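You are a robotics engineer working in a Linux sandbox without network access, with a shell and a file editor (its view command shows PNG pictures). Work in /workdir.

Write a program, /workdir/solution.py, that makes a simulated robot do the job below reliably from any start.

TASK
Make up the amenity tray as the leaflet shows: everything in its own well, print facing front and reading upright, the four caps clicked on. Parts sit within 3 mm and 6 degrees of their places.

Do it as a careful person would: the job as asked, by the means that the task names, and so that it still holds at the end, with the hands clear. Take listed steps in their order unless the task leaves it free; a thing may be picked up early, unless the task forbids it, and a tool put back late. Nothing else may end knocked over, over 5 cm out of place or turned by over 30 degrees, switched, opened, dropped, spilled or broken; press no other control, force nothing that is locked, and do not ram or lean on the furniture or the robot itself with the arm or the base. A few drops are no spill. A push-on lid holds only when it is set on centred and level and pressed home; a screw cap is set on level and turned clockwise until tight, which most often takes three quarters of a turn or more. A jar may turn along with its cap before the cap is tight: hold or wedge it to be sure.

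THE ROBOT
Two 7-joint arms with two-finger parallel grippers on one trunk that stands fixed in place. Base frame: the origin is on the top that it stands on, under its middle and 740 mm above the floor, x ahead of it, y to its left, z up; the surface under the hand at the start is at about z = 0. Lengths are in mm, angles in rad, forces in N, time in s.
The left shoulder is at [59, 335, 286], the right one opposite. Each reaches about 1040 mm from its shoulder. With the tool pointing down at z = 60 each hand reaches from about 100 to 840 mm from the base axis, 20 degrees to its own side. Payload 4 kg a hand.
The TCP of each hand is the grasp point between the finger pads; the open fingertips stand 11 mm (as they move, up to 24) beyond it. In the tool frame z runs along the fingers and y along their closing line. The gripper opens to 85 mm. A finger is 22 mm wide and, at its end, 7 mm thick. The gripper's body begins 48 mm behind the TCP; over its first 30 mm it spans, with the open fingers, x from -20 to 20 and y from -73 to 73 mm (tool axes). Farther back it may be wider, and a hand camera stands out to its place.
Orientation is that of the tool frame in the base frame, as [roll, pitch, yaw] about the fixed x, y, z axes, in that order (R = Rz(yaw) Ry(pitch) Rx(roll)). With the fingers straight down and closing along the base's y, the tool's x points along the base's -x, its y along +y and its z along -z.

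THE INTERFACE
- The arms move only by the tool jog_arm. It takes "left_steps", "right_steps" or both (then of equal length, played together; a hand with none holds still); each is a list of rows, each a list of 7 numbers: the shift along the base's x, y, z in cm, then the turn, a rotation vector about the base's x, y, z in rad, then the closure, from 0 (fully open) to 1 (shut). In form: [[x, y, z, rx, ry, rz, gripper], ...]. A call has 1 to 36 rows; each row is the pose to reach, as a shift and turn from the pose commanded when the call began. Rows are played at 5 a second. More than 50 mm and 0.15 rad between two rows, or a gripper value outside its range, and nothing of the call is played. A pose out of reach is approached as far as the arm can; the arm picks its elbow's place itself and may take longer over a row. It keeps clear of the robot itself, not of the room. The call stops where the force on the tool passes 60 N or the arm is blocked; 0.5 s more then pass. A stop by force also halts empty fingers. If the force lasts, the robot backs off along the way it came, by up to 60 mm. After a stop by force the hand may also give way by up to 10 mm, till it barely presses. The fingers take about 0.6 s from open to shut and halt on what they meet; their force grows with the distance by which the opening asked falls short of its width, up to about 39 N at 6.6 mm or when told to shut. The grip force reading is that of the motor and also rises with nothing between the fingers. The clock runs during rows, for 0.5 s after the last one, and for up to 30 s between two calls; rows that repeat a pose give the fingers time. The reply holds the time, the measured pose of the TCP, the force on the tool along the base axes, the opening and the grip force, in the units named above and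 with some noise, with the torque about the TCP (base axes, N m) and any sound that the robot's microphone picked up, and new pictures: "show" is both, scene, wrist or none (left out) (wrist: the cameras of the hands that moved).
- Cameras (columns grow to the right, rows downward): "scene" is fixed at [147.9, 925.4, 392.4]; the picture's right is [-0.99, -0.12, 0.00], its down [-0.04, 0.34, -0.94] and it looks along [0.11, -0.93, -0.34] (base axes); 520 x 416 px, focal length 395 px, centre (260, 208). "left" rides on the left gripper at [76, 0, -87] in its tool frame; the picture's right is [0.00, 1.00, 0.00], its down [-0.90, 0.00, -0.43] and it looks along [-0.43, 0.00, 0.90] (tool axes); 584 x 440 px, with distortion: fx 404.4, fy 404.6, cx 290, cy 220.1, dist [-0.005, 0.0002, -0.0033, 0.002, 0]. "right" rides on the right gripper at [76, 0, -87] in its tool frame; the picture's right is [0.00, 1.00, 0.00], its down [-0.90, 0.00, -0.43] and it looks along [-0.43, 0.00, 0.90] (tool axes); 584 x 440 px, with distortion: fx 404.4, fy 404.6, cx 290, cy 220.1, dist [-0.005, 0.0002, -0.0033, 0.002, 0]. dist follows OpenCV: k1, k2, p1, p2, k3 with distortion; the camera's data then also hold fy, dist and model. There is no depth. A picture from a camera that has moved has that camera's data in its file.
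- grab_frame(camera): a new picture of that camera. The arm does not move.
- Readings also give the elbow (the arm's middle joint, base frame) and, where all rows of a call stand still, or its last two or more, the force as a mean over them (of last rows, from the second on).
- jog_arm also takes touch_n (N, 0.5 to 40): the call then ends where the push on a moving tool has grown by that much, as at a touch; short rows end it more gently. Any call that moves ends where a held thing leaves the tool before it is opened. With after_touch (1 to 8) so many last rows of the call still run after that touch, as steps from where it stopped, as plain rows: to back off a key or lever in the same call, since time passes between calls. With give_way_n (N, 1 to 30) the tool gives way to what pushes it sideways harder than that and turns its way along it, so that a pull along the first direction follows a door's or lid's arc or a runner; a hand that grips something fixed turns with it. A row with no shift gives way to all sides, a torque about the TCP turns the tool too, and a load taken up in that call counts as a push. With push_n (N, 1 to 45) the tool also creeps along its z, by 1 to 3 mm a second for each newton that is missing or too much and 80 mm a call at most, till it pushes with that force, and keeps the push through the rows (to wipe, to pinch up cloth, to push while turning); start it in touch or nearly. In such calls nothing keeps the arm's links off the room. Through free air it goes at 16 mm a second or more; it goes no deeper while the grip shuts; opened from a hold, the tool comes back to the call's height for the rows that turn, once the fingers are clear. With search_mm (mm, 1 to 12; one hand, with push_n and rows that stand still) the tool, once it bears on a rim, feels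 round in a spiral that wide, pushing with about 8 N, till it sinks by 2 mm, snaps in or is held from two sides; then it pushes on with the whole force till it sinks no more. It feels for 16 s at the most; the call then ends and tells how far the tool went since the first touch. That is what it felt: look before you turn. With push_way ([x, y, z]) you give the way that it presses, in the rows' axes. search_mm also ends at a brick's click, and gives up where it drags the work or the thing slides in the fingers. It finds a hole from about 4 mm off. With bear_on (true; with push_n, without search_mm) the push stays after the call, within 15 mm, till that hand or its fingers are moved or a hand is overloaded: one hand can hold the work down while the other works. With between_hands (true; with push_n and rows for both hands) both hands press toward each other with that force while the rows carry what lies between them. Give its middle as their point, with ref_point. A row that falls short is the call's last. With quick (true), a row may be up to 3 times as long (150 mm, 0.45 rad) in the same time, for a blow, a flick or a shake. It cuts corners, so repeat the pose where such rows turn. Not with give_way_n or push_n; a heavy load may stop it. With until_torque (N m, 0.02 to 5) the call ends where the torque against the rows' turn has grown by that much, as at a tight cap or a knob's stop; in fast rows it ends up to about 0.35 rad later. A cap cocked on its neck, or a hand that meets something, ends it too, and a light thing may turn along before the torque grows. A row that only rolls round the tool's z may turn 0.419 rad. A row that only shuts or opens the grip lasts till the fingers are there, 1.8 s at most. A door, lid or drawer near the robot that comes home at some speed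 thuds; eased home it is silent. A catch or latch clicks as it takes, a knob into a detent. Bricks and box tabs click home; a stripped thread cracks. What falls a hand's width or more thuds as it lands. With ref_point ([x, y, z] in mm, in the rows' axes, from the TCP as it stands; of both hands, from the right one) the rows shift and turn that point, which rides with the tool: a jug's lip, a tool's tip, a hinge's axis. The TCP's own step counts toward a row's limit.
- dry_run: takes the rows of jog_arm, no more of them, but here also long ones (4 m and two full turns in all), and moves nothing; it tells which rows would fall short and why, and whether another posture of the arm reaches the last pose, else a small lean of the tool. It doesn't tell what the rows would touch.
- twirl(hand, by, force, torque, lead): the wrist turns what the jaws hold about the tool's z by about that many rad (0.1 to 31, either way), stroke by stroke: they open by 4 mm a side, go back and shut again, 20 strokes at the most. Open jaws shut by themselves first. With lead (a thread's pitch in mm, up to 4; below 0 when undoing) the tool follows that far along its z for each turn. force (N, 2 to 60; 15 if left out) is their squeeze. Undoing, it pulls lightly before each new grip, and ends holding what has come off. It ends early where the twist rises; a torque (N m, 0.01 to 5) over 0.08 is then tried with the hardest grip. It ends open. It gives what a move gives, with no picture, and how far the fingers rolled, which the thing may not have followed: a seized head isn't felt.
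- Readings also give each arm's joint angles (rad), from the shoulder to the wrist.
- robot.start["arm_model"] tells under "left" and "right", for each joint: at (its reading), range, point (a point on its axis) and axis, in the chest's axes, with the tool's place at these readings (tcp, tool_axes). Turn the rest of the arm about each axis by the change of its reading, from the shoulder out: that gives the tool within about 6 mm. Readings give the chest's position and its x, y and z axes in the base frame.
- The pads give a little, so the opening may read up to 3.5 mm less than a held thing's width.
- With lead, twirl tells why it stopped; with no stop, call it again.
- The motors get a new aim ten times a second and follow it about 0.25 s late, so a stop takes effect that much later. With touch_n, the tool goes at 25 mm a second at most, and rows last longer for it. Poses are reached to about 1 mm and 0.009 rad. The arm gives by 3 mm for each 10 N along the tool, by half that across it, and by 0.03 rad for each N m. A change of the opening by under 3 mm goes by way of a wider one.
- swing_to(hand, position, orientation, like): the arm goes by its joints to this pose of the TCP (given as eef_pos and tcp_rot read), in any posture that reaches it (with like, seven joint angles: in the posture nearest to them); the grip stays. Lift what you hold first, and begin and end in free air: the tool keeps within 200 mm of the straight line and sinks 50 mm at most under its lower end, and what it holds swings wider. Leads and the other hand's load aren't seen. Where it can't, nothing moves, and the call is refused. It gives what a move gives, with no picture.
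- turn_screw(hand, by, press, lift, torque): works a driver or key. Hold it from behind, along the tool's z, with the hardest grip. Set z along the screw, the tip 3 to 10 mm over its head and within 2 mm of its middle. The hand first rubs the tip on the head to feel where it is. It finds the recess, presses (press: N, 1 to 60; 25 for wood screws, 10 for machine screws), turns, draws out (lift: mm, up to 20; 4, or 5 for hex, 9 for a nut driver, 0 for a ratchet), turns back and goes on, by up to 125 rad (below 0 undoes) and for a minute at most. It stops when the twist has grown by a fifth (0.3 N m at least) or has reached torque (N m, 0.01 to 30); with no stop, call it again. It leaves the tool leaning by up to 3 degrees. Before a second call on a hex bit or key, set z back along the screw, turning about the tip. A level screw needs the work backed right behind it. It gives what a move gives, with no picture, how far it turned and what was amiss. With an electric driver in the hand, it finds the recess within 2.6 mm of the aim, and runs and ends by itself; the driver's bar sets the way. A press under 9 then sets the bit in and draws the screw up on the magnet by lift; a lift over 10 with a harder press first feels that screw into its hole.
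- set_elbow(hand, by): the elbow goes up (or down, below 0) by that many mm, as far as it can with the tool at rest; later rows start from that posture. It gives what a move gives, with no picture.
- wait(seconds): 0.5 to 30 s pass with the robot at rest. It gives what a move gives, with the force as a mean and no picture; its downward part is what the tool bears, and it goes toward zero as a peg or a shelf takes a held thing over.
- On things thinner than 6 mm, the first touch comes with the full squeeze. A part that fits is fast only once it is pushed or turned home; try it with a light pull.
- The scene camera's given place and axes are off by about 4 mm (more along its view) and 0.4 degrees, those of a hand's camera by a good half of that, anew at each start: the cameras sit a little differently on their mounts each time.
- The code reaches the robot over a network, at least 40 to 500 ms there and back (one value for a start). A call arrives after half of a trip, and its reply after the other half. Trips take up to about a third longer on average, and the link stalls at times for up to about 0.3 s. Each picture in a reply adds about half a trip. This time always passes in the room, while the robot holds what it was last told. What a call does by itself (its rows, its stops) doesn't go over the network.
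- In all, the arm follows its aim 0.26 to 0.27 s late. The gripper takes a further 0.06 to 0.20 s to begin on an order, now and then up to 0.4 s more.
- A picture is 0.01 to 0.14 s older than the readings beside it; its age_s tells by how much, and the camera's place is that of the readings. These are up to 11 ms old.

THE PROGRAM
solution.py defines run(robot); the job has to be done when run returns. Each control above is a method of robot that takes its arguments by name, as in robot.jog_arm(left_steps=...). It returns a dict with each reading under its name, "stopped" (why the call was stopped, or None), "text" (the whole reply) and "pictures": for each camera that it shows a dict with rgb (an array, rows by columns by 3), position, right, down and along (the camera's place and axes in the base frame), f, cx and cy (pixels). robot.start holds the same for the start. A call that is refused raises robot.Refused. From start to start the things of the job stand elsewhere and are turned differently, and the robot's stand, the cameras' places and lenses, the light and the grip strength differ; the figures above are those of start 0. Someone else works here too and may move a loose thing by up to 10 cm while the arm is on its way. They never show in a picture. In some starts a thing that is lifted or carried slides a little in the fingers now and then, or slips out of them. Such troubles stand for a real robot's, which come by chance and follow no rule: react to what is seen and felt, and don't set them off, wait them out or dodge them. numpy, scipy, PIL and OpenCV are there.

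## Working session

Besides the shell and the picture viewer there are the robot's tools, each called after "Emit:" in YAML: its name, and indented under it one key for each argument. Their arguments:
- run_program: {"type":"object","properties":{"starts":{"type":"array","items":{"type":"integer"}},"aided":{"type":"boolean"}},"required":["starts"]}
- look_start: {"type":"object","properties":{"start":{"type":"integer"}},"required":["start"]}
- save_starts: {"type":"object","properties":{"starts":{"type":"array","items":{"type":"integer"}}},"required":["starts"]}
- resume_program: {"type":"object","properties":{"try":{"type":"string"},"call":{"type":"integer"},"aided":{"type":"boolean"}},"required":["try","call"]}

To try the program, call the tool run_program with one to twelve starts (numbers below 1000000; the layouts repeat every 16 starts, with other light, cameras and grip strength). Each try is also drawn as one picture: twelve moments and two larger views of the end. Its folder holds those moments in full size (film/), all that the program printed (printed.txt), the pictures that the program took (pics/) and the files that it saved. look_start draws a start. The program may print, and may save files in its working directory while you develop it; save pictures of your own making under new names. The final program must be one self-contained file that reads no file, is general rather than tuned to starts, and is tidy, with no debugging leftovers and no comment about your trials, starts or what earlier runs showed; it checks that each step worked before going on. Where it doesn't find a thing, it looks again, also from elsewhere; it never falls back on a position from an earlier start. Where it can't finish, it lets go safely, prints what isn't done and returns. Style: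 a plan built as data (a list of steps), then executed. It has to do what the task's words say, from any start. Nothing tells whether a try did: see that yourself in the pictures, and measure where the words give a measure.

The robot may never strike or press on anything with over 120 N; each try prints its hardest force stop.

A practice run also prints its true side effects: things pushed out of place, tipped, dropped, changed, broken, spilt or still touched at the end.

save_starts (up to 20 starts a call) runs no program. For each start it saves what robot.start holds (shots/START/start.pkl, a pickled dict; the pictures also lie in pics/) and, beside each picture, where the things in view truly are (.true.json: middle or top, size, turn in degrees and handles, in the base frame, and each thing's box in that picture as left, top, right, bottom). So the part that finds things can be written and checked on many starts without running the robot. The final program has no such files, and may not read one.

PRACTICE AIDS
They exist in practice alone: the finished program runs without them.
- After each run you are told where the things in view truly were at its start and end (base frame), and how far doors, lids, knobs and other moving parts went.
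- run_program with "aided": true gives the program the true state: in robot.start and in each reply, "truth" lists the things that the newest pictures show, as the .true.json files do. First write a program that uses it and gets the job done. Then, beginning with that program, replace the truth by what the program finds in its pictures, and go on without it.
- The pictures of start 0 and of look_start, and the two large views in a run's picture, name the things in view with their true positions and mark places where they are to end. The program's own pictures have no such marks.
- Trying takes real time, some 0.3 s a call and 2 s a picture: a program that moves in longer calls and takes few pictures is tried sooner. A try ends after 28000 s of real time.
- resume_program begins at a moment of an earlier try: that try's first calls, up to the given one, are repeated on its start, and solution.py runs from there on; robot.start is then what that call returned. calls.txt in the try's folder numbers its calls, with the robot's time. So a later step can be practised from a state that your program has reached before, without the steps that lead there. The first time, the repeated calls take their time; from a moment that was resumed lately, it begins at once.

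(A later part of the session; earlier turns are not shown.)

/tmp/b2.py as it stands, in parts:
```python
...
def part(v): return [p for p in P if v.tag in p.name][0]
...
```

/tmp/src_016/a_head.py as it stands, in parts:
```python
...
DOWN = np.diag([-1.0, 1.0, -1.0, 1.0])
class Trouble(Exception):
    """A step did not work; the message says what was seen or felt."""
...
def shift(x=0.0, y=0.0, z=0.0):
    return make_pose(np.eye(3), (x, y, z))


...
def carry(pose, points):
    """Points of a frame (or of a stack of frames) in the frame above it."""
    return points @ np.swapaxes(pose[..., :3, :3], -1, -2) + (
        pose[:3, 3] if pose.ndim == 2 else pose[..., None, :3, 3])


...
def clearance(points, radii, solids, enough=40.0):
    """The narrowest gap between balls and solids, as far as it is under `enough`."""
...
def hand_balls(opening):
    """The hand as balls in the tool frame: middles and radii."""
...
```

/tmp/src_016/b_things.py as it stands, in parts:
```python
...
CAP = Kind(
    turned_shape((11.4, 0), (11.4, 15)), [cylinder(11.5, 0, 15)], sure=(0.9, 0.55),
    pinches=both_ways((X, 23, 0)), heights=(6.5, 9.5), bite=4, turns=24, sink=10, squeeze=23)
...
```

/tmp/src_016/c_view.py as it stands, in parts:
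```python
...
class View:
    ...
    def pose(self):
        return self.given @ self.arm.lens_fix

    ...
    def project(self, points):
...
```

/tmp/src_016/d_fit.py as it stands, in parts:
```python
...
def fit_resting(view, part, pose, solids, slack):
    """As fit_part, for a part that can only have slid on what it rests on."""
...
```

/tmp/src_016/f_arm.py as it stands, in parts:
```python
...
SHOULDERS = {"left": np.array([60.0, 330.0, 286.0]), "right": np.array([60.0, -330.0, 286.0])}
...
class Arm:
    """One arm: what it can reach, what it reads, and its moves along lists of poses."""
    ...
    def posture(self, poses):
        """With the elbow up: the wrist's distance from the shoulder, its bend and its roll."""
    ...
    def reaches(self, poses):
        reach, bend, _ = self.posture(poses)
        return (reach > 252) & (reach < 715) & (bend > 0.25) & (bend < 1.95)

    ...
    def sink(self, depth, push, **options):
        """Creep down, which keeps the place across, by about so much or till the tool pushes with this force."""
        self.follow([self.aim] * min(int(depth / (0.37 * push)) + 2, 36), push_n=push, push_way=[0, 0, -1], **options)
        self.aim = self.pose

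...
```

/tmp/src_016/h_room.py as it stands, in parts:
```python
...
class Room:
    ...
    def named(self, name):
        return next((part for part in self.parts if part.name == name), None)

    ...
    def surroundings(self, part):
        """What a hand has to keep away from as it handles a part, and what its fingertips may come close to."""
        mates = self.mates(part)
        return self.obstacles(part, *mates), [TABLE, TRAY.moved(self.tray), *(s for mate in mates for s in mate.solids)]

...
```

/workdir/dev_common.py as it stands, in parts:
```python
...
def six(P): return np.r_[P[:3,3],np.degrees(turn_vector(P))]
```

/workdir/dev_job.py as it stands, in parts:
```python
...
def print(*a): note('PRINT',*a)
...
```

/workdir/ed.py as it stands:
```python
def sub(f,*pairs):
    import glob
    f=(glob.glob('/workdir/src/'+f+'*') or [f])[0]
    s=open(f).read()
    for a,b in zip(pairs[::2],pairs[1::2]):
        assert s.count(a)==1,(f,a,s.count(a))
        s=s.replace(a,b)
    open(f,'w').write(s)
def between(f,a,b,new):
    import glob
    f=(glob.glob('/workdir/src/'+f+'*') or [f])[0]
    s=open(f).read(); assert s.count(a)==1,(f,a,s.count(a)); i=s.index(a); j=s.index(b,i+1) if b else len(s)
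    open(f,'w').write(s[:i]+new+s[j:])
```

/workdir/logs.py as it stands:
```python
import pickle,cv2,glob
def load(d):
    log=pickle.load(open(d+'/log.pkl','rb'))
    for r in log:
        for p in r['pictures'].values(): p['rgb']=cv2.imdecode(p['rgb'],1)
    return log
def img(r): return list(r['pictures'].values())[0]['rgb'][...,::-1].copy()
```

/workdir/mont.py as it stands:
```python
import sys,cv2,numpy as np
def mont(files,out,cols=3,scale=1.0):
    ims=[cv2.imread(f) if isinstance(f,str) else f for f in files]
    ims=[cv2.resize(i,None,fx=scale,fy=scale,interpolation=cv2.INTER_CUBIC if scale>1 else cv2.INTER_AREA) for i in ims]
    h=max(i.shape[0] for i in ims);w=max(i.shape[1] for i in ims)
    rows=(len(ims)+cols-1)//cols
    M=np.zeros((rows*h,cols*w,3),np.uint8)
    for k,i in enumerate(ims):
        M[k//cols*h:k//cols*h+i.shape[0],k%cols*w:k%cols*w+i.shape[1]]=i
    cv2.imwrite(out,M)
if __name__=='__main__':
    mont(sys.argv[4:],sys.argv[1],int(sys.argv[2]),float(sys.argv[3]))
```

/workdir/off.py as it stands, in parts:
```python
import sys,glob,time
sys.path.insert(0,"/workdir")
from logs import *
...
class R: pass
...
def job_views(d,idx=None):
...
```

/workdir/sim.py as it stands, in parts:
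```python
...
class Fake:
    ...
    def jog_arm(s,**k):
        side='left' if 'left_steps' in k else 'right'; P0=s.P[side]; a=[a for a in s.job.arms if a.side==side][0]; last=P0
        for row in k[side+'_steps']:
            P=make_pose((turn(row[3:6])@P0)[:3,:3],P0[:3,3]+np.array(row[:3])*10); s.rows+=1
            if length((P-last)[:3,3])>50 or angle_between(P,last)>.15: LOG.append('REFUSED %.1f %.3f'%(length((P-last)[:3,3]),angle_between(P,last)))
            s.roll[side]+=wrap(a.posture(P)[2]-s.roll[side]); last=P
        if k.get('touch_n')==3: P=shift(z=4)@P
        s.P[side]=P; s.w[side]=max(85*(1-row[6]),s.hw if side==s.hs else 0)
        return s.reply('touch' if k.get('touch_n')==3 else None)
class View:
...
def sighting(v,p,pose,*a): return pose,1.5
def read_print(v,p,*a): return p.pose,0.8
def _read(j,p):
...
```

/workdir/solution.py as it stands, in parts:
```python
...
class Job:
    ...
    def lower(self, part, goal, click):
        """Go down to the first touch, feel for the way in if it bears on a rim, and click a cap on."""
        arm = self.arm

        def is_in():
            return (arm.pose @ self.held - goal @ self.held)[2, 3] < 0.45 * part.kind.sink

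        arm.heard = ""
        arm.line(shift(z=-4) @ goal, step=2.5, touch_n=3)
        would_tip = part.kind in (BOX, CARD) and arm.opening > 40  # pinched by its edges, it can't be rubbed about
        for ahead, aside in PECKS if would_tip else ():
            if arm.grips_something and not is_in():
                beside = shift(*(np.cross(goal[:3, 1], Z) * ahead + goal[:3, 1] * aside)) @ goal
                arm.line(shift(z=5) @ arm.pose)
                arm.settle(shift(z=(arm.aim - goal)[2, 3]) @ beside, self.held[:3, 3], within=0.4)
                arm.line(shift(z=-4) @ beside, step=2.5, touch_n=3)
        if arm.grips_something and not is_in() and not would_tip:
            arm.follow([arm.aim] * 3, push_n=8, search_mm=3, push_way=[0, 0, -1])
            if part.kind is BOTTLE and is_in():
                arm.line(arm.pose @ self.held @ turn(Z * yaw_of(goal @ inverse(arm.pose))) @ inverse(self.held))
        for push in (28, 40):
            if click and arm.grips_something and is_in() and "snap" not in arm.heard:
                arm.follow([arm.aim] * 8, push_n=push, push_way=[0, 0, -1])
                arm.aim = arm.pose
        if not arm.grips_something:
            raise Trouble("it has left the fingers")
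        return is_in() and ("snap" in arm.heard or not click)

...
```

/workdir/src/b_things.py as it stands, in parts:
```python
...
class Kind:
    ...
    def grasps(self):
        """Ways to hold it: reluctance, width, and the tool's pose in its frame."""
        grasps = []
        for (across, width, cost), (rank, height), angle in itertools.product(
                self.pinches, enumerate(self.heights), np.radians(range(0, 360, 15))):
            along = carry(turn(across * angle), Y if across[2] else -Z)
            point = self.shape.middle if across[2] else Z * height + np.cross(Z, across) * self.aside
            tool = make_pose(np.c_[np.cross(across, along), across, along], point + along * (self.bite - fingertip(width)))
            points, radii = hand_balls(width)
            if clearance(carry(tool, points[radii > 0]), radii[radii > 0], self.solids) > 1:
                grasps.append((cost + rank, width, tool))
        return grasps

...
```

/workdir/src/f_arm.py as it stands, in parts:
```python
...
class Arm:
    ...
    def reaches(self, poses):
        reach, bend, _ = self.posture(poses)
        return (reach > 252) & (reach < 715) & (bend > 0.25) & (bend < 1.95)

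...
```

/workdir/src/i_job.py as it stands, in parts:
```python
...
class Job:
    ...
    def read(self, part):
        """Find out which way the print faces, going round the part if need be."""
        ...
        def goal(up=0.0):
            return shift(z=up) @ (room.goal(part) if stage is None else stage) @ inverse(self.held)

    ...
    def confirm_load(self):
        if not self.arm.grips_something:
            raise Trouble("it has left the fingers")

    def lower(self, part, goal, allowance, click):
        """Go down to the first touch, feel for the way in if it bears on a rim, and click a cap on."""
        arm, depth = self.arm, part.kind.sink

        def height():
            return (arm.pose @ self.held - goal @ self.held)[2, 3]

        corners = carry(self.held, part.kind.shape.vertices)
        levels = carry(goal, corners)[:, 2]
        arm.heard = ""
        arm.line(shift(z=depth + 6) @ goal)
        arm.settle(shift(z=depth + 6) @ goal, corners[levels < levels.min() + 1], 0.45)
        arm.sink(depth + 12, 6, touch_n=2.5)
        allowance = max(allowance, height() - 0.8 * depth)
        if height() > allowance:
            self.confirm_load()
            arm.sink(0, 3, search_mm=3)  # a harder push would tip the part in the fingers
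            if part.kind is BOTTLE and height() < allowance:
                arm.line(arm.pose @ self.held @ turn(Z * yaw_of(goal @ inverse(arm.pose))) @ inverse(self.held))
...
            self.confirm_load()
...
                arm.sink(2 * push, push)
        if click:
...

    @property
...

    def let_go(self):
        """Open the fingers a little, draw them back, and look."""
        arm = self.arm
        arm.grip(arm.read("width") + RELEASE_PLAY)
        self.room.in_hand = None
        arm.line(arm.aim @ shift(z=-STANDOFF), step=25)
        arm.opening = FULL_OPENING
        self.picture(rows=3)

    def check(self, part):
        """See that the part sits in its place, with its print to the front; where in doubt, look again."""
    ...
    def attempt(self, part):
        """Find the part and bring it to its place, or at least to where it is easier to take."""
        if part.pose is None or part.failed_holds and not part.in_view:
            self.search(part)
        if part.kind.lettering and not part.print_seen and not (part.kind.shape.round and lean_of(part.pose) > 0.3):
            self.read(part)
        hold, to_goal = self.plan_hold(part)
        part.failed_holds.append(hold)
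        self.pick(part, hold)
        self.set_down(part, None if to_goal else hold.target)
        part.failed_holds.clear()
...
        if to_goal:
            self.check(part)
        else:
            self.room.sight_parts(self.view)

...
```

```bash
cd /workdir && cat > /tmp/e.py <<'EOF'
import sys; sys.path.insert(0,'/workdir')
from ed import *
between('i_','        for push in (28, 40):','    def let_go','''        for push in (10, 15, 22, 32, 45):
            self.confirm_load()
            if click and height() < allowance + 2 and not self.has_clicked:
                arm.sink(2 * push, push)
        if click:
            arm.sink(2, 1)  # fingers that open under load would lever the cap off again
        return self.has_clicked if click else height() < allowance

    @property
    def has_clicked(self):
        return self.arm.heard.rfind("snap") > self.arm.heard.rfind("pop")

''')
sub('i_','''        if to_goal:
            self.check(part)
''','''        if to_goal and part.kind is CAP and not self.has_clicked:
            raise Trouble("it has popped off again")
        if to_goal:
            self.check(part)
''')
EOF
python3 /tmp/e.py
cat > /tmp/h.py <<'EOF'
exec(open('/workdir/off.py').read())
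vs=job_views('runs/012_start26',[105]); v=vs[105]; room=v.room; p=room.named('cotton pads box')
print(six(p.pose), six(room.goal(p)), room.table[:,0].max(0))
for s in room.fixtures[7:]: print(six(s.pose),s.half)
R.start=v.r; arms=[Arm(R,s) for s in SHOULDERS]
sol,gr=room.surroundings(p); a=arms[1]
for rel,w,g in p.kind.grasps:
    t=p.pose@g
    if t[2,2]>-.24: continue
    sweep=np.array([t@shift(z=-b) for b in (0,20,45,75)]+[shift(z=u)@t for u in (30,100)]); pts,rad=hand_balls(w+16)
    if rel in (0,1.5): print(rel,w,six(t@DOWN)[3:].round(),a.reaches(sweep).astype(int),a.posture(sweep)[0].max().round(),[round(clearance(carry(s,pts),rad,sol,12)) for s in sweep])
cv2.imwrite('v/a.png',img(v.r))
EOF
python3 /tmp/h.py
```

```text
[ 640.63 -533.1     0.      0.      0.    -87.02] [ 187.92 -417.69    6.     -0.     -0.   -106.33] [780. 452.]
[ 880.    0. 1000.    0.    0.    0.] (100.0, 2000.0, 1000.0)
[ 624.51 -278.67  132.47  -23.23   24.05  -89.69] (216, 6, 159)
[ 643.94 -279.35    3.     -0.     -0.    -92.  ] (212.5, 96.5, 3.0)
[ 662.93 -280.01   85.     -0.     -0.    -92.  ] (212.5, 10.0, 85.0)
[ 483.69 -251.06    7.      0.      0.    -82.74] (40.0, 16.0, 7.0)
0 20 [  0.   0. -87.] [1 1 1 1 1 1] 641.0 [-29, -27, -14, 1, -22, 12]
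0 20 [ 11.  12. -86.] [1 1 1 1 1 1] 676.0 [-30, -21, -9, 5, -15, 12]
0 20 [ 23.  24. -85.] [1 1 1 0 1 1] 723.0 [-3, 7, 12, 12, 0, 12]
0 20 [ 34.  36. -82.] [0 0 0 0 0 0] 769.0 [12, 12, 12, 12, 12, 12]
0 20 [ 45.  48. -78.] [0 0 0 0 0 0] 814.0 [12, 12, 12, 12, 12, 12]
0 20 [ 56.  59. -73.] [0 0 0 0 0 0] 854.0 [12, 12, 12, 12, 12, 12]
0 20 [-56. -59. -73.] [1 1 1 1 1 1] 607.0 [-57, -55, -57, -58, -58, -40]
0 20 [-45. -48. -78.] [1 1 1 1 1 1] 582.0 [-55, -57, -51, -45, -51, -26]
0 20 [-34. -36. -82.] [1 1 1 1 1 1] 575.0 [-48, -46, -46, -34, -46, -29]
0 20 [-23. -24. -85.] [1 1 1 1 1 1] 590.0 [-44, -47, -35, -26, -42, -16]
0 20 [-11. -12. -86.] [1 1 1 1 1 1] 612.0 [-39, -42, -30, -15, -35, -11]
0 20 [ 0.  0. 93.] [1 1 1 1 1 1] 641.0 [-30, -30, -19, -4, -27, 8]
0 20 [-12.  12.  92.] [1 1 1 1 1 1] 612.0 [-39, -42, -30, -15, -35, -11]
0 20 [-24.  23.  91.] [1 1 1 1 1 1] 590.0 [-44, -47, -35, -21, -42, -16]
0 20 [-36.  34.  88.] [1 1 1 1 1 1] 575.0 [-48, -46, -46, -35, -46, -17]
0 20 [-48.  46.  84.] [1 1 1 1 1 1] 582.0 [-55, -57, -51, -45, -51, -32]
0 20 [-60.  57.  78.] [1 1 1 1 1 1] 607.0 [-57, -55, -57, -58, -58, -40]
0 20 [ 60. -57.  78.] [0 0 0 0 0 0] 854.0 [12, 12, 12, 12, 12, 12]
0 20 [ 48. -46.  84.] [0 0 0 0 0 0] 814.0 [12, 12, 12, 12, 12, 12]
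0 20 [ 36. -34.  88.] [0 0 0 0 0 0] 769.0 [12, 12, 12, 12, 12, 12]
0 20 [ 24. -23.  91.] [1 1 1 0 1 1] 723.0 [12, 12, 12, 12, 12, 12]
0 20 [ 12. -12.  92.] [1 1 1 1 1 1] 676.0 [2, 7, 12, 12, 2, 12]
1.5 52 [  -0.   -0. -177.] [1 1 1 1 1 1] 640.0 [-12, -15, -18, -15, -13, -12]
1.5 52 [  23.    1. -176.] [1 1 1 1 1 1] 564.0 [-16, -14, -11, -6, -14, -8]
1.5 52 [  46.    1. -171.] [1 1 1 1 1 1] 488.0 [-13, -15, -10, -5, -14, -5]
1.5 52 [  68.    2. -164.] [1 1 1 1 1 1] 421.0 [-14, -15, -5, 1, -15, -5]
1.5 52 [  89.    2. -154.] [1 1 1 1 1 1] 382.0 [-14, -11, -2, 2, -14, -4]
1.5 52 [ 108.    3. -141.] [1 1 1 1 1 1] 384.0 [-14, -14, -4, 2, -15, -5]
1.5 52 [-108.   -3. -141.] [0 0 0 0 0 0] 991.0 [-143, -147, -137, -138, -143, -143]
1.5 52 [ -89.   -2. -154.] [0 0 0 0 0 0] 944.0 [-138, -151, -144, -140, -138, -138]
1.5 52 [ -68.   -2. -164.] [0 0 0 0 0 0] 882.0 [-144, -146, -151, -147, -144, -144]
1.5 52 [ -46.   -1. -171.] [0 0 0 0 0 0] 808.0 [-76, -86, -99, -114, -76, -76]
1.5 52 [ -23.   -1. -176.] [1 1 1 0 1 1] 724.0 [-19, -19, -19, -17, -19, -16]
1.5 52 [0. 0. 3.] [1 1 1 1 1 1] 640.0 [-12, -15, -13, -12, -13, -12]
1.5 52 [-0. 15.  3.] [1 1 1 0 1 1] 724.0 [-19, -19, -19, -17, -19, -16]
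1.5 52 [-1. 30.  3.] [0 0 0 0 0 0] 808.0 [-76, -86, -99, -114, -76, -76]
1.5 52 [-1. 45.  3.] [0 0 0 0 0 0] 882.0 [-144, -146, -151, -147, -144, -144]
1.5 52 [-2. 60.  3.] [0 0 0 0 0 0] 944.0 [-138, -151, -144, -140, -138, -138]
1.5 52 [-2. 75.  3.] [0 0 0 0 0 0] 991.0 [-143, -147, -137, -138, -143, -143]
1.5 52 [  2. -75.   3.] [1 1 1 1 1 1] 384.0 [-14, -14, -4, 2, -15, -5]
1.5 52 [  2. -60.   3.] [1 1 1 1 1 1] 382.0 [-14, -11, -2, 2, -14, -4]
1.5 52 [  1. -45.   3.] [1 1 1 1 1 1] 421.0 [-14, -15, -5, 1, -15, -5]
1.5 52 [  1. -30.   3.] [1 1 1 1 1 1] 488.0 [-13, -15, -10, -5, -14, -5]
1.5 52 [  0. -15.   3.] [1 1 1 1 1 1] 564.0 [-12, -14, -11, -6, -14, -8]
```

View /workdir/v/a.png

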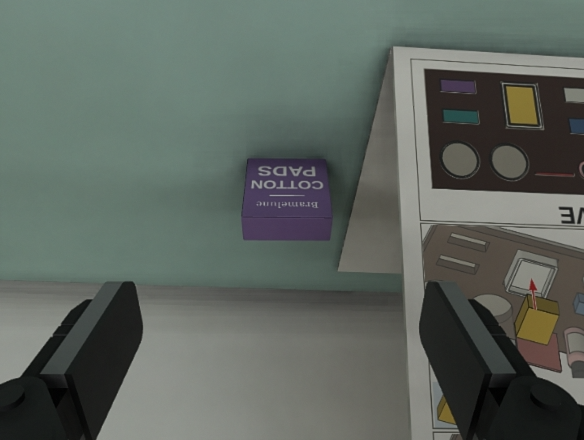

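```bash
cd /workdir && grep -n -E "=====|hold|dry no|UNWIND| T " runs/016_start21/trace.txt | sed 's/  */ /g; s/array//g' | cut -c1-290 | head -14; python3 - <<'EOF'
import pickle,numpy as np
r=pickle.load(open('/workdir/shots/0/start.pkl','rb'))
for j in r['arm_model']['left']['joints'] if isinstance(r['arm_model']['left'],dict) and 'joints' in r['arm_model']['left'] else [r['arm_model']['left']]: print(j)
print(list(pickle.load(open('/workdir/rooms.pkl','rb'))))
EOF
grep -h "dry no" runs/01[12]*/trace.txt | sed 's/.*\]//; s/[0-9.]\+ mm/N mm/g; s/[0-9.]\+ rad/N/g' | grep -o -E "joint [0-9][a-z ]*|robot itself|out of reach" | sort | uniq -c
```

```text
2: 41 13 UNWIND [-1.557, 0.311, -1.037, 1.578, 0.272, 1.405, 1.737] [-0.824, 0.175, -0.045, 1.592, 0.012, 1.374, 2.019] None
5: 49 17 ===== welcome card
8: 51 18 hold ('right', 3, ([ 497., -163., 67., -0., -0., -100.]), ([385., -69., 70., 0., 0., -90.]))
46: 149 32 ===== cotton pads box
49: 152 33 hold ('right', 20, ([ 187., -313., 51., 51., -24., 122.]), ([ 177., -648., 51., -0., -45., -0.]))
52: 164 35 dry no [-0.454, 0.695, 0.073, 2.332, -0.363, 0.911, 0.003] int 4 at its end (1 is at the shoulder); short by 35.0 mm and 0.0 rad; no clear posture reaches the last pose from here; it does with the tool turned by [-0.192, 0.122, 0.122] rad about the base axes)
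53: 165 35 dry no [-0.454, 0.695, 0.073, 2.332, -0.363, 0.911, 0.003] int 4 at its end (1 is at the shoulder); short by 34.0 mm and 0.0 rad; no clear posture reaches the last pose from here; it does with the tool turned by [-0.192, 0.122, 0.122] rad about the base axes)
54: 166 35 dry no [-0.454, 0.695, 0.073, 2.332, -0.363, 0.911, 0.003] int 4 at its end (1 is at the shoulder); short by 34.0 mm and 0.0 rad; no clear posture reaches the last pose from here; it does with the tool turned by [-0.192, 0.122, 0.122] rad about the base axes)
55: 167 35 dry no [-0.454, 0.695, 0.073, 2.332, -0.363, 0.911, 0.003] int 4 at its end (1 is at the shoulder); short by 35.0 mm and 0.0 rad; no clear posture reaches the last pose from here; it does with the tool turned by [-0.192, 0.122, 0.122] rad about the base axes)
56: 168 35 dry no [-0.454, 0.695, 0.073, 2.332, -0.363, 0.911, 0.003] int 4 at its end (1 is at the shoulder); short by 35.0 mm and 0.0 rad; no clear posture reaches the last pose from here; it does with the tool turned by [-0.192, 0.122, 0.122] rad about the base axes)
57: 171 35 dry no [-0.819, 0.178, -0.042, 1.587, 0.014, 1.377, 2.019] int 4 at its end (1 is at the shoulder); short by 54.0 mm and 0.0 rad; no clear posture reaches the last pose from here; it does with the tool turned by [-0.192, 0.122, 0.122] rad about the base axes)
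58: 172 35 dry no [-0.819, 0.178, -0.042, 1.587, 0.014, 1.377, 2.019] int 4 at its end (1 is at the shoulder); short by 52.0 mm and 0.0 rad; no clear posture reaches the last pose from here; it does with the tool turned by [-0.192, 0.122, 0.122] rad about the base axes)
59: 173 35 dry no [-0.819, 0.178, -0.042, 1.587, 0.014, 1.377, 2.019] int 4 at its end (1 is at the shoulder); short by 54.0 mm and 0.0 rad; no clear posture reaches the last pose from here; it does with the tool turned by [-0.192, 0.122, 0.122] rad about the base axes)
60: 174 35 dry no [-0.819, 0.178, -0.042, 1.587, 0.014, 1.377, 2.019] int 4 at its end (1 is at the shoulder); short by 43.0 mm and 0.0 rad; no clear posture reaches the last pose from here; it does with the tool turned by [-0.192, 0.122, 0.122] rad about the base axes)
{'at': [-0.20577, 0.36687, -0.5154, 1.62106, 0.19059, 1.20393, 2.79183], 'range': [[-3.05433, 3.05433], [-2.19911, 2.19911], [-3.05433, 3.05433], [0.03491, 2.53073], [-3.05433, 3.05433], [-2.04204, 2.04204], [-3.05433, 3.05433]], 'point': [[60.0, 330.0, -128.3], [58.9, 335.3, 0.0], [131.5, 356.9, 196.4], [203.6, 366.3, 393.9], [384.6, 293.6, 320.3], [477.5, 259.6, 282.3], [477.4, 259.4, 114.9]], 'axis': [[0.0, 0.0, -1.0], [-0.2043, 0.9789, 0.0], [0.3511, 0.0733, 0.9335], [0.2727, 0.9457, -0.1768], [0.877, -0.3199, -0.3586], [0.3427, 0.9394, 0.0001], [0.0001, 0.0, -1.0]], 'slides': [False, False, False, False, False, False, False], 'tcp': [477.4, 259.4, -27.2], 'tool_axes': [[-1.0, 0.0, -0.0001], [0.0, 1.0, 0.0], [0.0001, 0.0, -1.0]]}
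['0', '2', '3', '4', '5', '6', '7', '8', '1', '10', '12', '15']
```

```bash
cd /workdir && cat > /tmp/e.py <<'EOF'
import sys; sys.path.insert(0,'/workdir')
from ed import *
sub('b_','np.radians(range(0, 360, 15))):','np.radians(range(0, 360, 10))):')
sub('f_','(reach < 715)','(reach < 720)')
sub('sim.py',"""        if k.get('touch_n')==3: P=shift(z=4)@P
""","""        if k.get('touch_n')==3: P=shift(z=4)@P
        if k.get('touch_n')==2.5: P=shift(z=-6-s.job.room.in_hand.kind.sink)@P
""","def read_print(v,p,*a)","def fit_resting(v,p,pose,*a): return pose,1.\ndef read_print(v,p,*a)")
import pickle
R=pickle.load(open('rooms.pkl','rb'))
for s in (25,27,29,30,26):
    log=pickle.load(open('runs/012_start%d/log.pkl'%s,'rb'))
    k=next(r for r in log[1:] if r.get('tag')=='shampoo')
    poses={n:next(r['poses'][n] for r in log[1:] if r.get('tag') and r['poses'][n] is not None) for n in k['poses']}
    fx=next(r for r in log[1:] if len(r['fixtures'])==12)['fixtures']
    R[str(s%16) if s!=26 else '26']=dict(tray=k['tray'],table=k['table'],fixtures=fx[:11],block=fx[11:],poses=poses)
pickle.dump(R,open('rooms.pkl','wb')); print(list(R), R['10']['poses']['cotton pads box'][:2,3], R['26']['poses']['cotton pads box'][:2,3])
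EOF
python3 /tmp/e.py; nproc; export OMP_NUM_THREADS=1 OPENBLAS_NUM_THREADS=1; time (for s in 1 2 3 4; do python3 sim.py $s > /tmp/sim$s.txt 2>&1 & done; wait); cat /tmp/sim?.txt | grep -v "{}" | cut -c1-420; cat /tmp/sim?.txt | wc -l; head -3 /tmp/sim1.txt
```

```text
['0', '2', '3', '4', '5', '6', '7', '8', '1', '10', '12', '15', '9', '11', '13', '14', '26'] [ 643.4294456 -532.0263196] [ 640.51392889 -533.29439785]
2
Still running in the background as job /tmp/bash_jobs.1000/d4be3ec4b72b (pid 5773).
```

```bash
cd /workdir && cat > /tmp/mkd.py <<'EOF'
exec(open('/workdir/off.py').read())
import os
os.makedirs('drops',exist_ok=True)
for d in sorted(glob.glob('runs/011_*')):
    log=pickle.load(open(d+'/log.pkl','rb'))
    keep=[r for r in log[1:] if r['tag'].startswith('drop')]
    for tag in dict.fromkeys(r['tag'] for r in keep):
        rs=[r for r in keep if r['tag']==tag]; n='drops/%s_%s'%(d.split('start')[1],tag[5:].replace(' ','')[:14]); os.makedirs(n,exist_ok=True)
        pickle.dump([dict(log[0],pictures={})]+rs,open(n+'/log.pkl','wb'))
ims=[]
for d in sorted(glob.glob('drops/*glass')):
    vs=list(job_views(d).values()); _=print(d,len(vs),[(t['centre'],t['tilt']) for t in vs[-1].truth if 'glass' in t['name']])
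    for v in vs[:2]: ims.append(img(v.r))
cv2.imwrite('v/a.png',np.vstack([np.hstack((ims+[0*ims[0]]*4)[i:i+4]) for i in range(0,len(ims),4)][:3])[::1,::1]); im=cv2.imread('v/a.png'); cv2.imwrite('v/a.png',cv2.resize(im,None,fx=.66,fy=.66,interpolation=cv2.INTER_AREA))
print(len(glob.glob('drops/*')))
EOF
python3 /tmp/mkd.py; ls drops | tr '\n' ' '
```

```text
drops/11_leftglass 4 [([293.0, -618.0, 43.0], 0), ([296.0, -446.0, 28.0], 90)]
drops/13_leftglass 4 [([499.0, -337.0, 28.0], 90), ([350.0, -432.0, 43.0], 0)]
drops/14_leftglass 4 [([57.0, -461.0, 43.0], 0), ([654.0, -515.0, 28.0], 90)]
drops/15_leftglass 4 [([439.0, -588.0, 27.0], 90), ([201.0, -493.0, 43.0], 0)]
drops/5_rightglass 4 [([541.0, -469.0, 28.0], 90), ([370.0, -135.0, 49.0], 0)]
45
11_bathgel 11_bluedentalkit 11_leftglass 11_soapdish 11_welcomecard 11_whitedentalkit 13_bluedentalkit 13_capofthebathge 13_capofthebodylo 13_capofthecondit 13_cottonpadsbox 13_leftglass 13_shampoo 13_yellowsoap 14_bathgel 14_bluedentalkit 14_conditioner 14_leftglass 14_shampoo 15_bathgel 15_bluedentalkit 15_capoftheshampo 15_conditioner 15_leftglass 15_welcomecard 3_capofthebathge 3_capofthebodylo 3_capoftheshampo 3_whitedentalkit 5_bathgel 5_bluedentalkit 5_conditioner 5_cottonpadsbox 5_rightglass 5_showercapbox 5_soapdish 5_welcomecard 5_whitedentalkit 9_bluedentalkit 9_capofthebodylo 9_capofthecondit 9_capoftheshampo 9_showercapbox 9_soapdish 9_welcomecard 
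```

View /workdir/v/a.png

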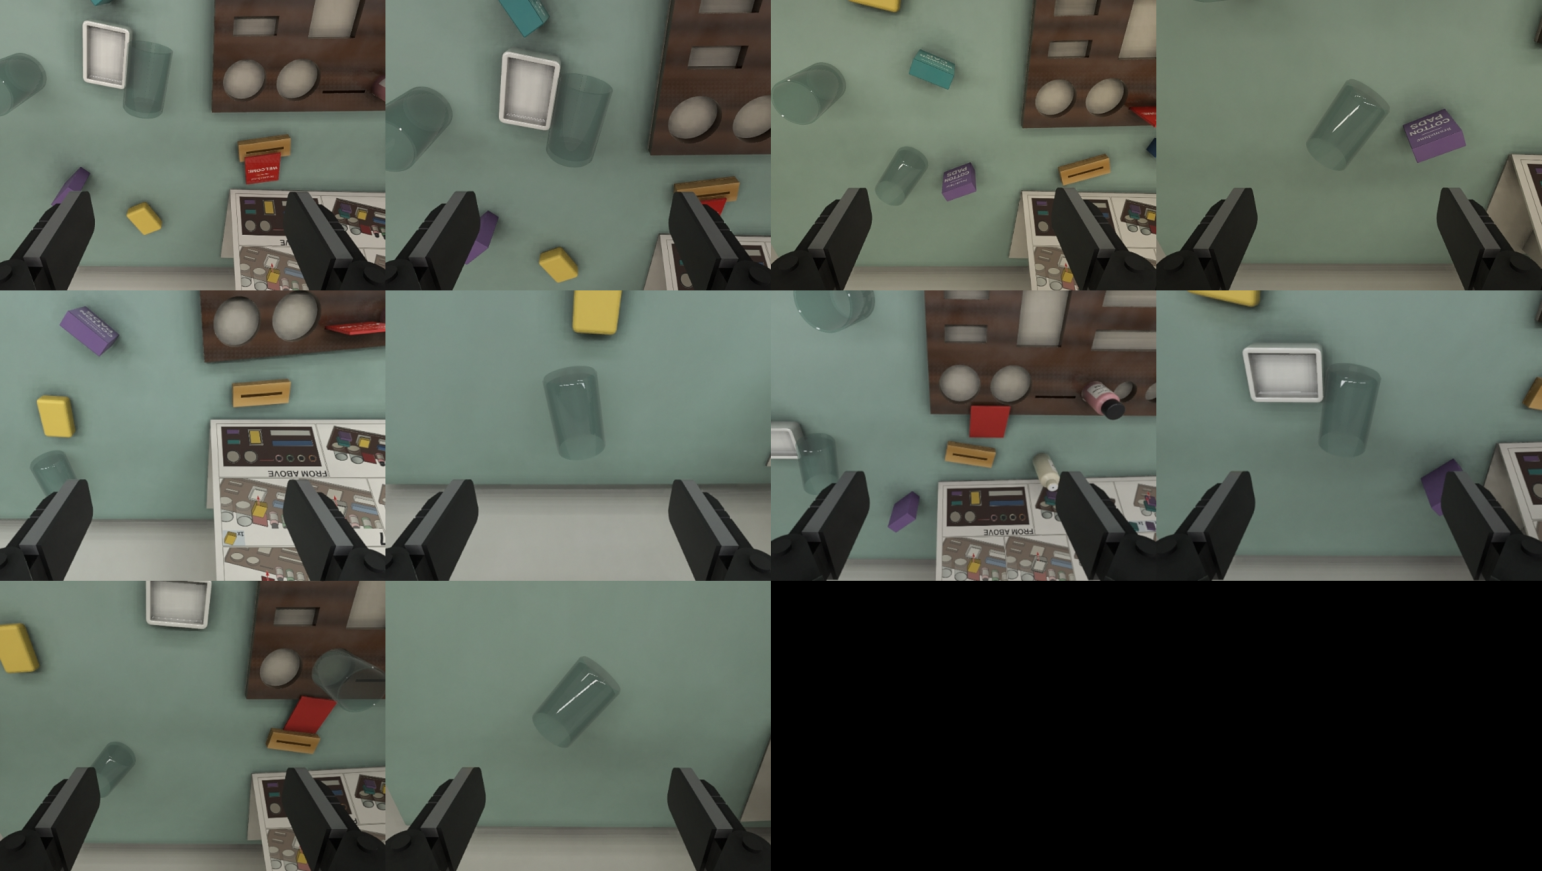

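```bash
cd /workdir && cat > /tmp/g.py <<'EOF'
exec(open('/workdir/off.py').read())
rows=[]
for d in sorted(glob.glob('drops/*glass')):
    vs=list(job_views(d).values()); t=[t for t in vs[-1].truth if 'glass' in t['name'] and t['tilt']>45][0]; ims=[]
    if d.endswith('11_leftglass'): print(t)
    for v in vs[1:4]:
        c=v.project(np.array(t['centre'])); o=np.clip(c.astype(int)-90,0,v.size-180); im=img(v.r)[o[1]:o[1]+180,o[0]:o[0]+180].astype(float)
        im=np.clip((im-np.median(im))*3+170,0,255).astype(np.uint8); ims.append(cv2.resize(im,None,fx=1.6,fy=1.6))
    rows.append(np.vstack(ims))
cv2.imwrite('v/a.png',np.hstack(rows))
EOF
python3 /tmp/g.py; cat /tmp/sim?.txt | wc -l
```

```text
{'name': 'tooth glass', 'centre': [296.0, -446.0, 28.0], 'size': [56.0, 55.0, 85.0], 'yaw': -98.0, 'tilt': 90, 'foot_top_z': [-3.0, 59.0]}
48
```

View /workdir/v/a.png

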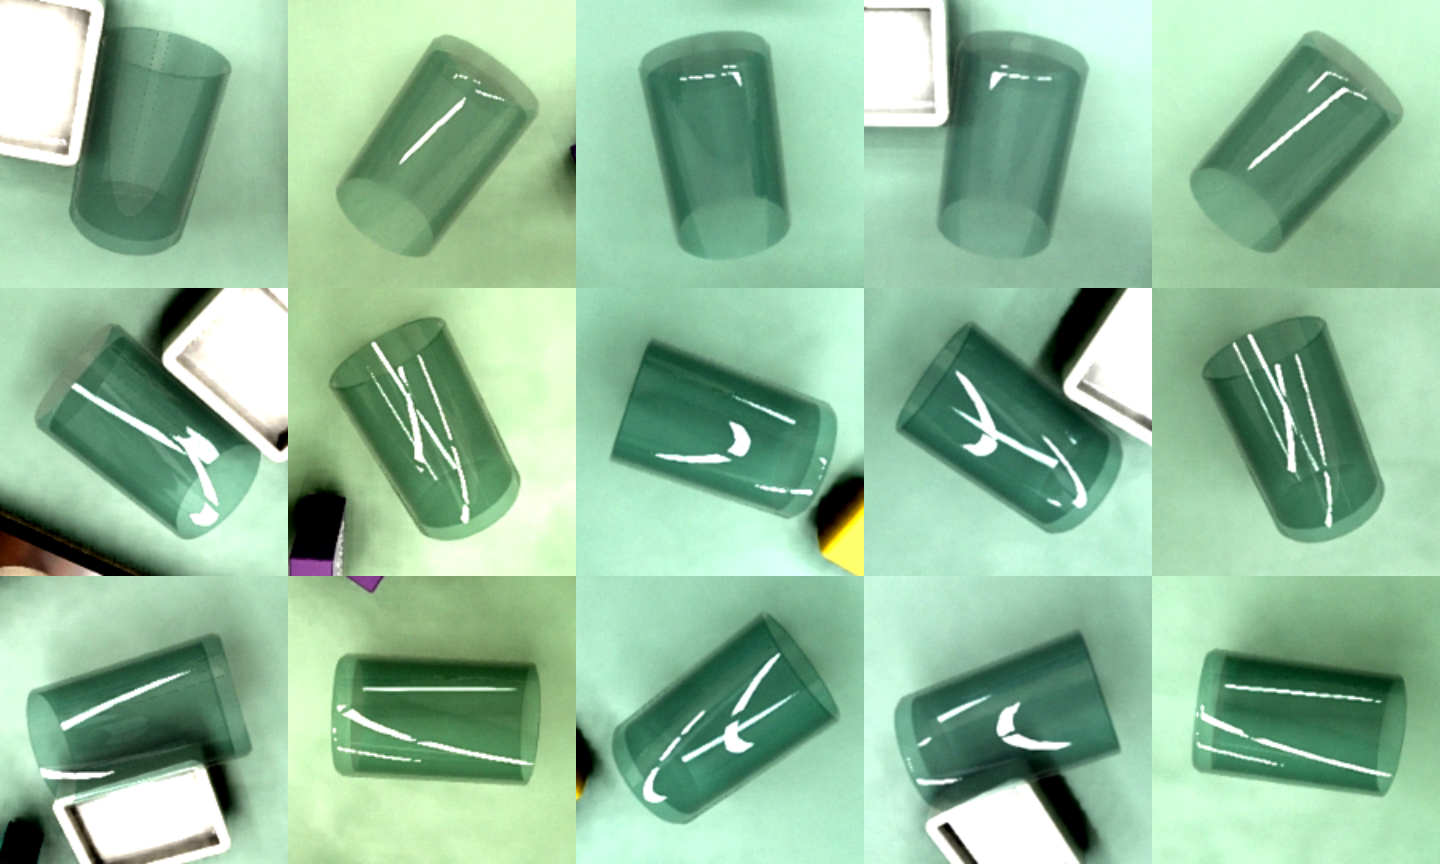

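```bash
sleep 200; cat /tmp/sim?.txt | grep -v "{}" | sed 's/leans [0-9]* {//; s/  */ /g; s/up \[-*0. -*0. 1.\]//g' | cut -c1-260; cat /tmp/sim?.txt | wc -l
```

```text
1 3 60s rows 1689 'white dental kit at [184. 331.]  -> stage [476. 440.]  left leans 40 40 (0s)': 1}
1 5 70s rows 1656 'shower cap box at [ 159. -375.]  -> stage [ 444. -520.]  right leans 40 40 (1s)': 1}
1 6 60s rows 1652 'shower cap box at [ 151. -386.]  -> stage [ 188. -744.]  right leans 30 30 (1s)': 1, 'cotton pads box uncheckable': 1}
1 10 54s rows 1884 'cotton pads box at [ 643. -532.]  -> stage [ 444. -616.]  right leans 19 19 (0s)': 1}
1 15 51s rows 1637 'shower cap box uncheckable': 1, 'cotton pads box uncheckable': 1}
1 11 57s rows 1850 'shampoo unreadable': 1, 'shampoo at [128. 219.]  -> stage [444. 440.]  left leans 30 30 (3s)': 1, 'shower cap box at [ 122. -444.]  -> stage [ 252. -712.]  right leans 30 30 (0s)': 1, 'shower cap box at [ 252. -712.] up [ 0. -0. 1.] -> stag
1 26 47s rows 1858 'cotton pads box at [ 641. -533.]  -> stage [ 444. -616.]  right leans 19 19 (0s)': 1}
2 3 58s rows 1587 'white dental kit at [184. 331.]  -> stage [476. 440.]  left leans 40 40 (0s)': 1}
2 4 73s rows 1976 'shampoo unreadable': 1, 'shampoo at [ 66. 221.]  -> stage [412. 632.]  left leans 30 30 (3s)': 1}
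2 5 66s rows 1787 'shower cap box at [ 94. -463.]  -> stage [ 380. -616.]  right leans 30 30 (1s)': 1}
2 6 60s rows 2001 'shower cap box at [ 151. -386.]  -> stage [ 188. -744.]  right leans 30 30 (1s)': 1, 'cotton pads box uncheckable': 1}
2 10 51s rows 1804 'cotton pads box at [ 643. -532.]  -> stage [ 444. -616.]  right leans 19 19 (0s)': 1}
2 15 52s rows 1719 'shower cap box uncheckable': 1, 'cotton pads box uncheckable': 1}
2 11 55s rows 1889 'shower cap box uncheckable': 1, 'cotton pads box uncheckable': 1}
2 26 52s rows 1849 'cotton pads box at [ 641. -533.]  -> stage [ 444. -616.]  right leans 19 19 (0s)': 1}
3 0 54s rows 1843 'white dental kit at [176. 372.]  -> stage [476. 440.]  left leans 40 40 (0s)': 1}
3 3 60s rows 1711 'white dental kit at [184. 331.]  -> stage [476. 440.]  left leans 40 40 (0s)': 1}
3 5 68s rows 1818 'shower cap box at [ 140. -418.]  -> stage [ 380. -616.]  right leans 40 40 (1s)': 1}
3 6 59s rows 1798 'shower cap box at [ 151. -386.]  -> stage [ 252. -712.]  right leans 30 30 (1s)': 1, 'cotton pads box uncheckable': 1}
3 7 51s rows 1740 'shower cap box at [ 160. -491.]  -> stage [ 252. -712.]  right leans 19 19 (1s)': 1}
3 15 53s rows 1911 'shower cap box at [ 119. -542.]  -> stage [ 188. -744.]  right leans 10 10 (0s)': 1, 'shower cap box uncheckable': 1, 'cotton pads box at [ 609. -444.]  -> stage [ 444. -552.]  right leans 19 19 (0s)': 1, 'cotton pads box uncheckable': 1}
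3 11 60s rows 1857 'shampoo unreadable': 1, 'shampoo at [119. 216.]  -> stage [476. 440.]  left leans 30 30 (3s)': 1, 'shower cap box at [ 135. -459.]  -> stage [ 252. -712.]  right leans 30 30 (1s)': 1, 'shower cap box uncheckable': 1, 'cotton pads box unchec
4 0 53s rows 1786 'white dental kit at [176. 372.]  -> stage [476. 440.]  left leans 40 40 (0s)': 1}
4 3 60s rows 1576 'white dental kit at [184. 331.]  -> stage [476. 440.]  left leans 40 40 (0s)': 1}
4 6 58s rows 1715 'shower cap box at [ 133. -407.]  -> stage [ 188. -744.]  right leans 40 40 (1s)': 1, 'cotton pads box uncheckable': 1}
4 10 53s rows 1796 'cotton pads box at [ 643. -532.]  -> stage [ 444. -616.]  right leans 19 19 (0s)': 1}
4 15 51s rows 1711 'shower cap box uncheckable': 1, 'cotton pads box at [ 544. -461.]  -> stage [ 444. -552.]  right leans 10 10 (1s)': 1, 'cotton pads box uncheckable': 1}
4 11 51s rows 1707 'shower cap box uncheckable': 1, 'cotton pads box uncheckable': 1}
4 14 51s rows 1924 'shower cap box at [ 253. -402.]  -> stage [ 380. -616.]  right leans 19 19 (1s)': 1}
4 26 52s rows 1783 'cotton pads box at [ 641. -533.]  -> stage [ 444. -616.]  right leans 19 19 (0s)': 1}
68
```

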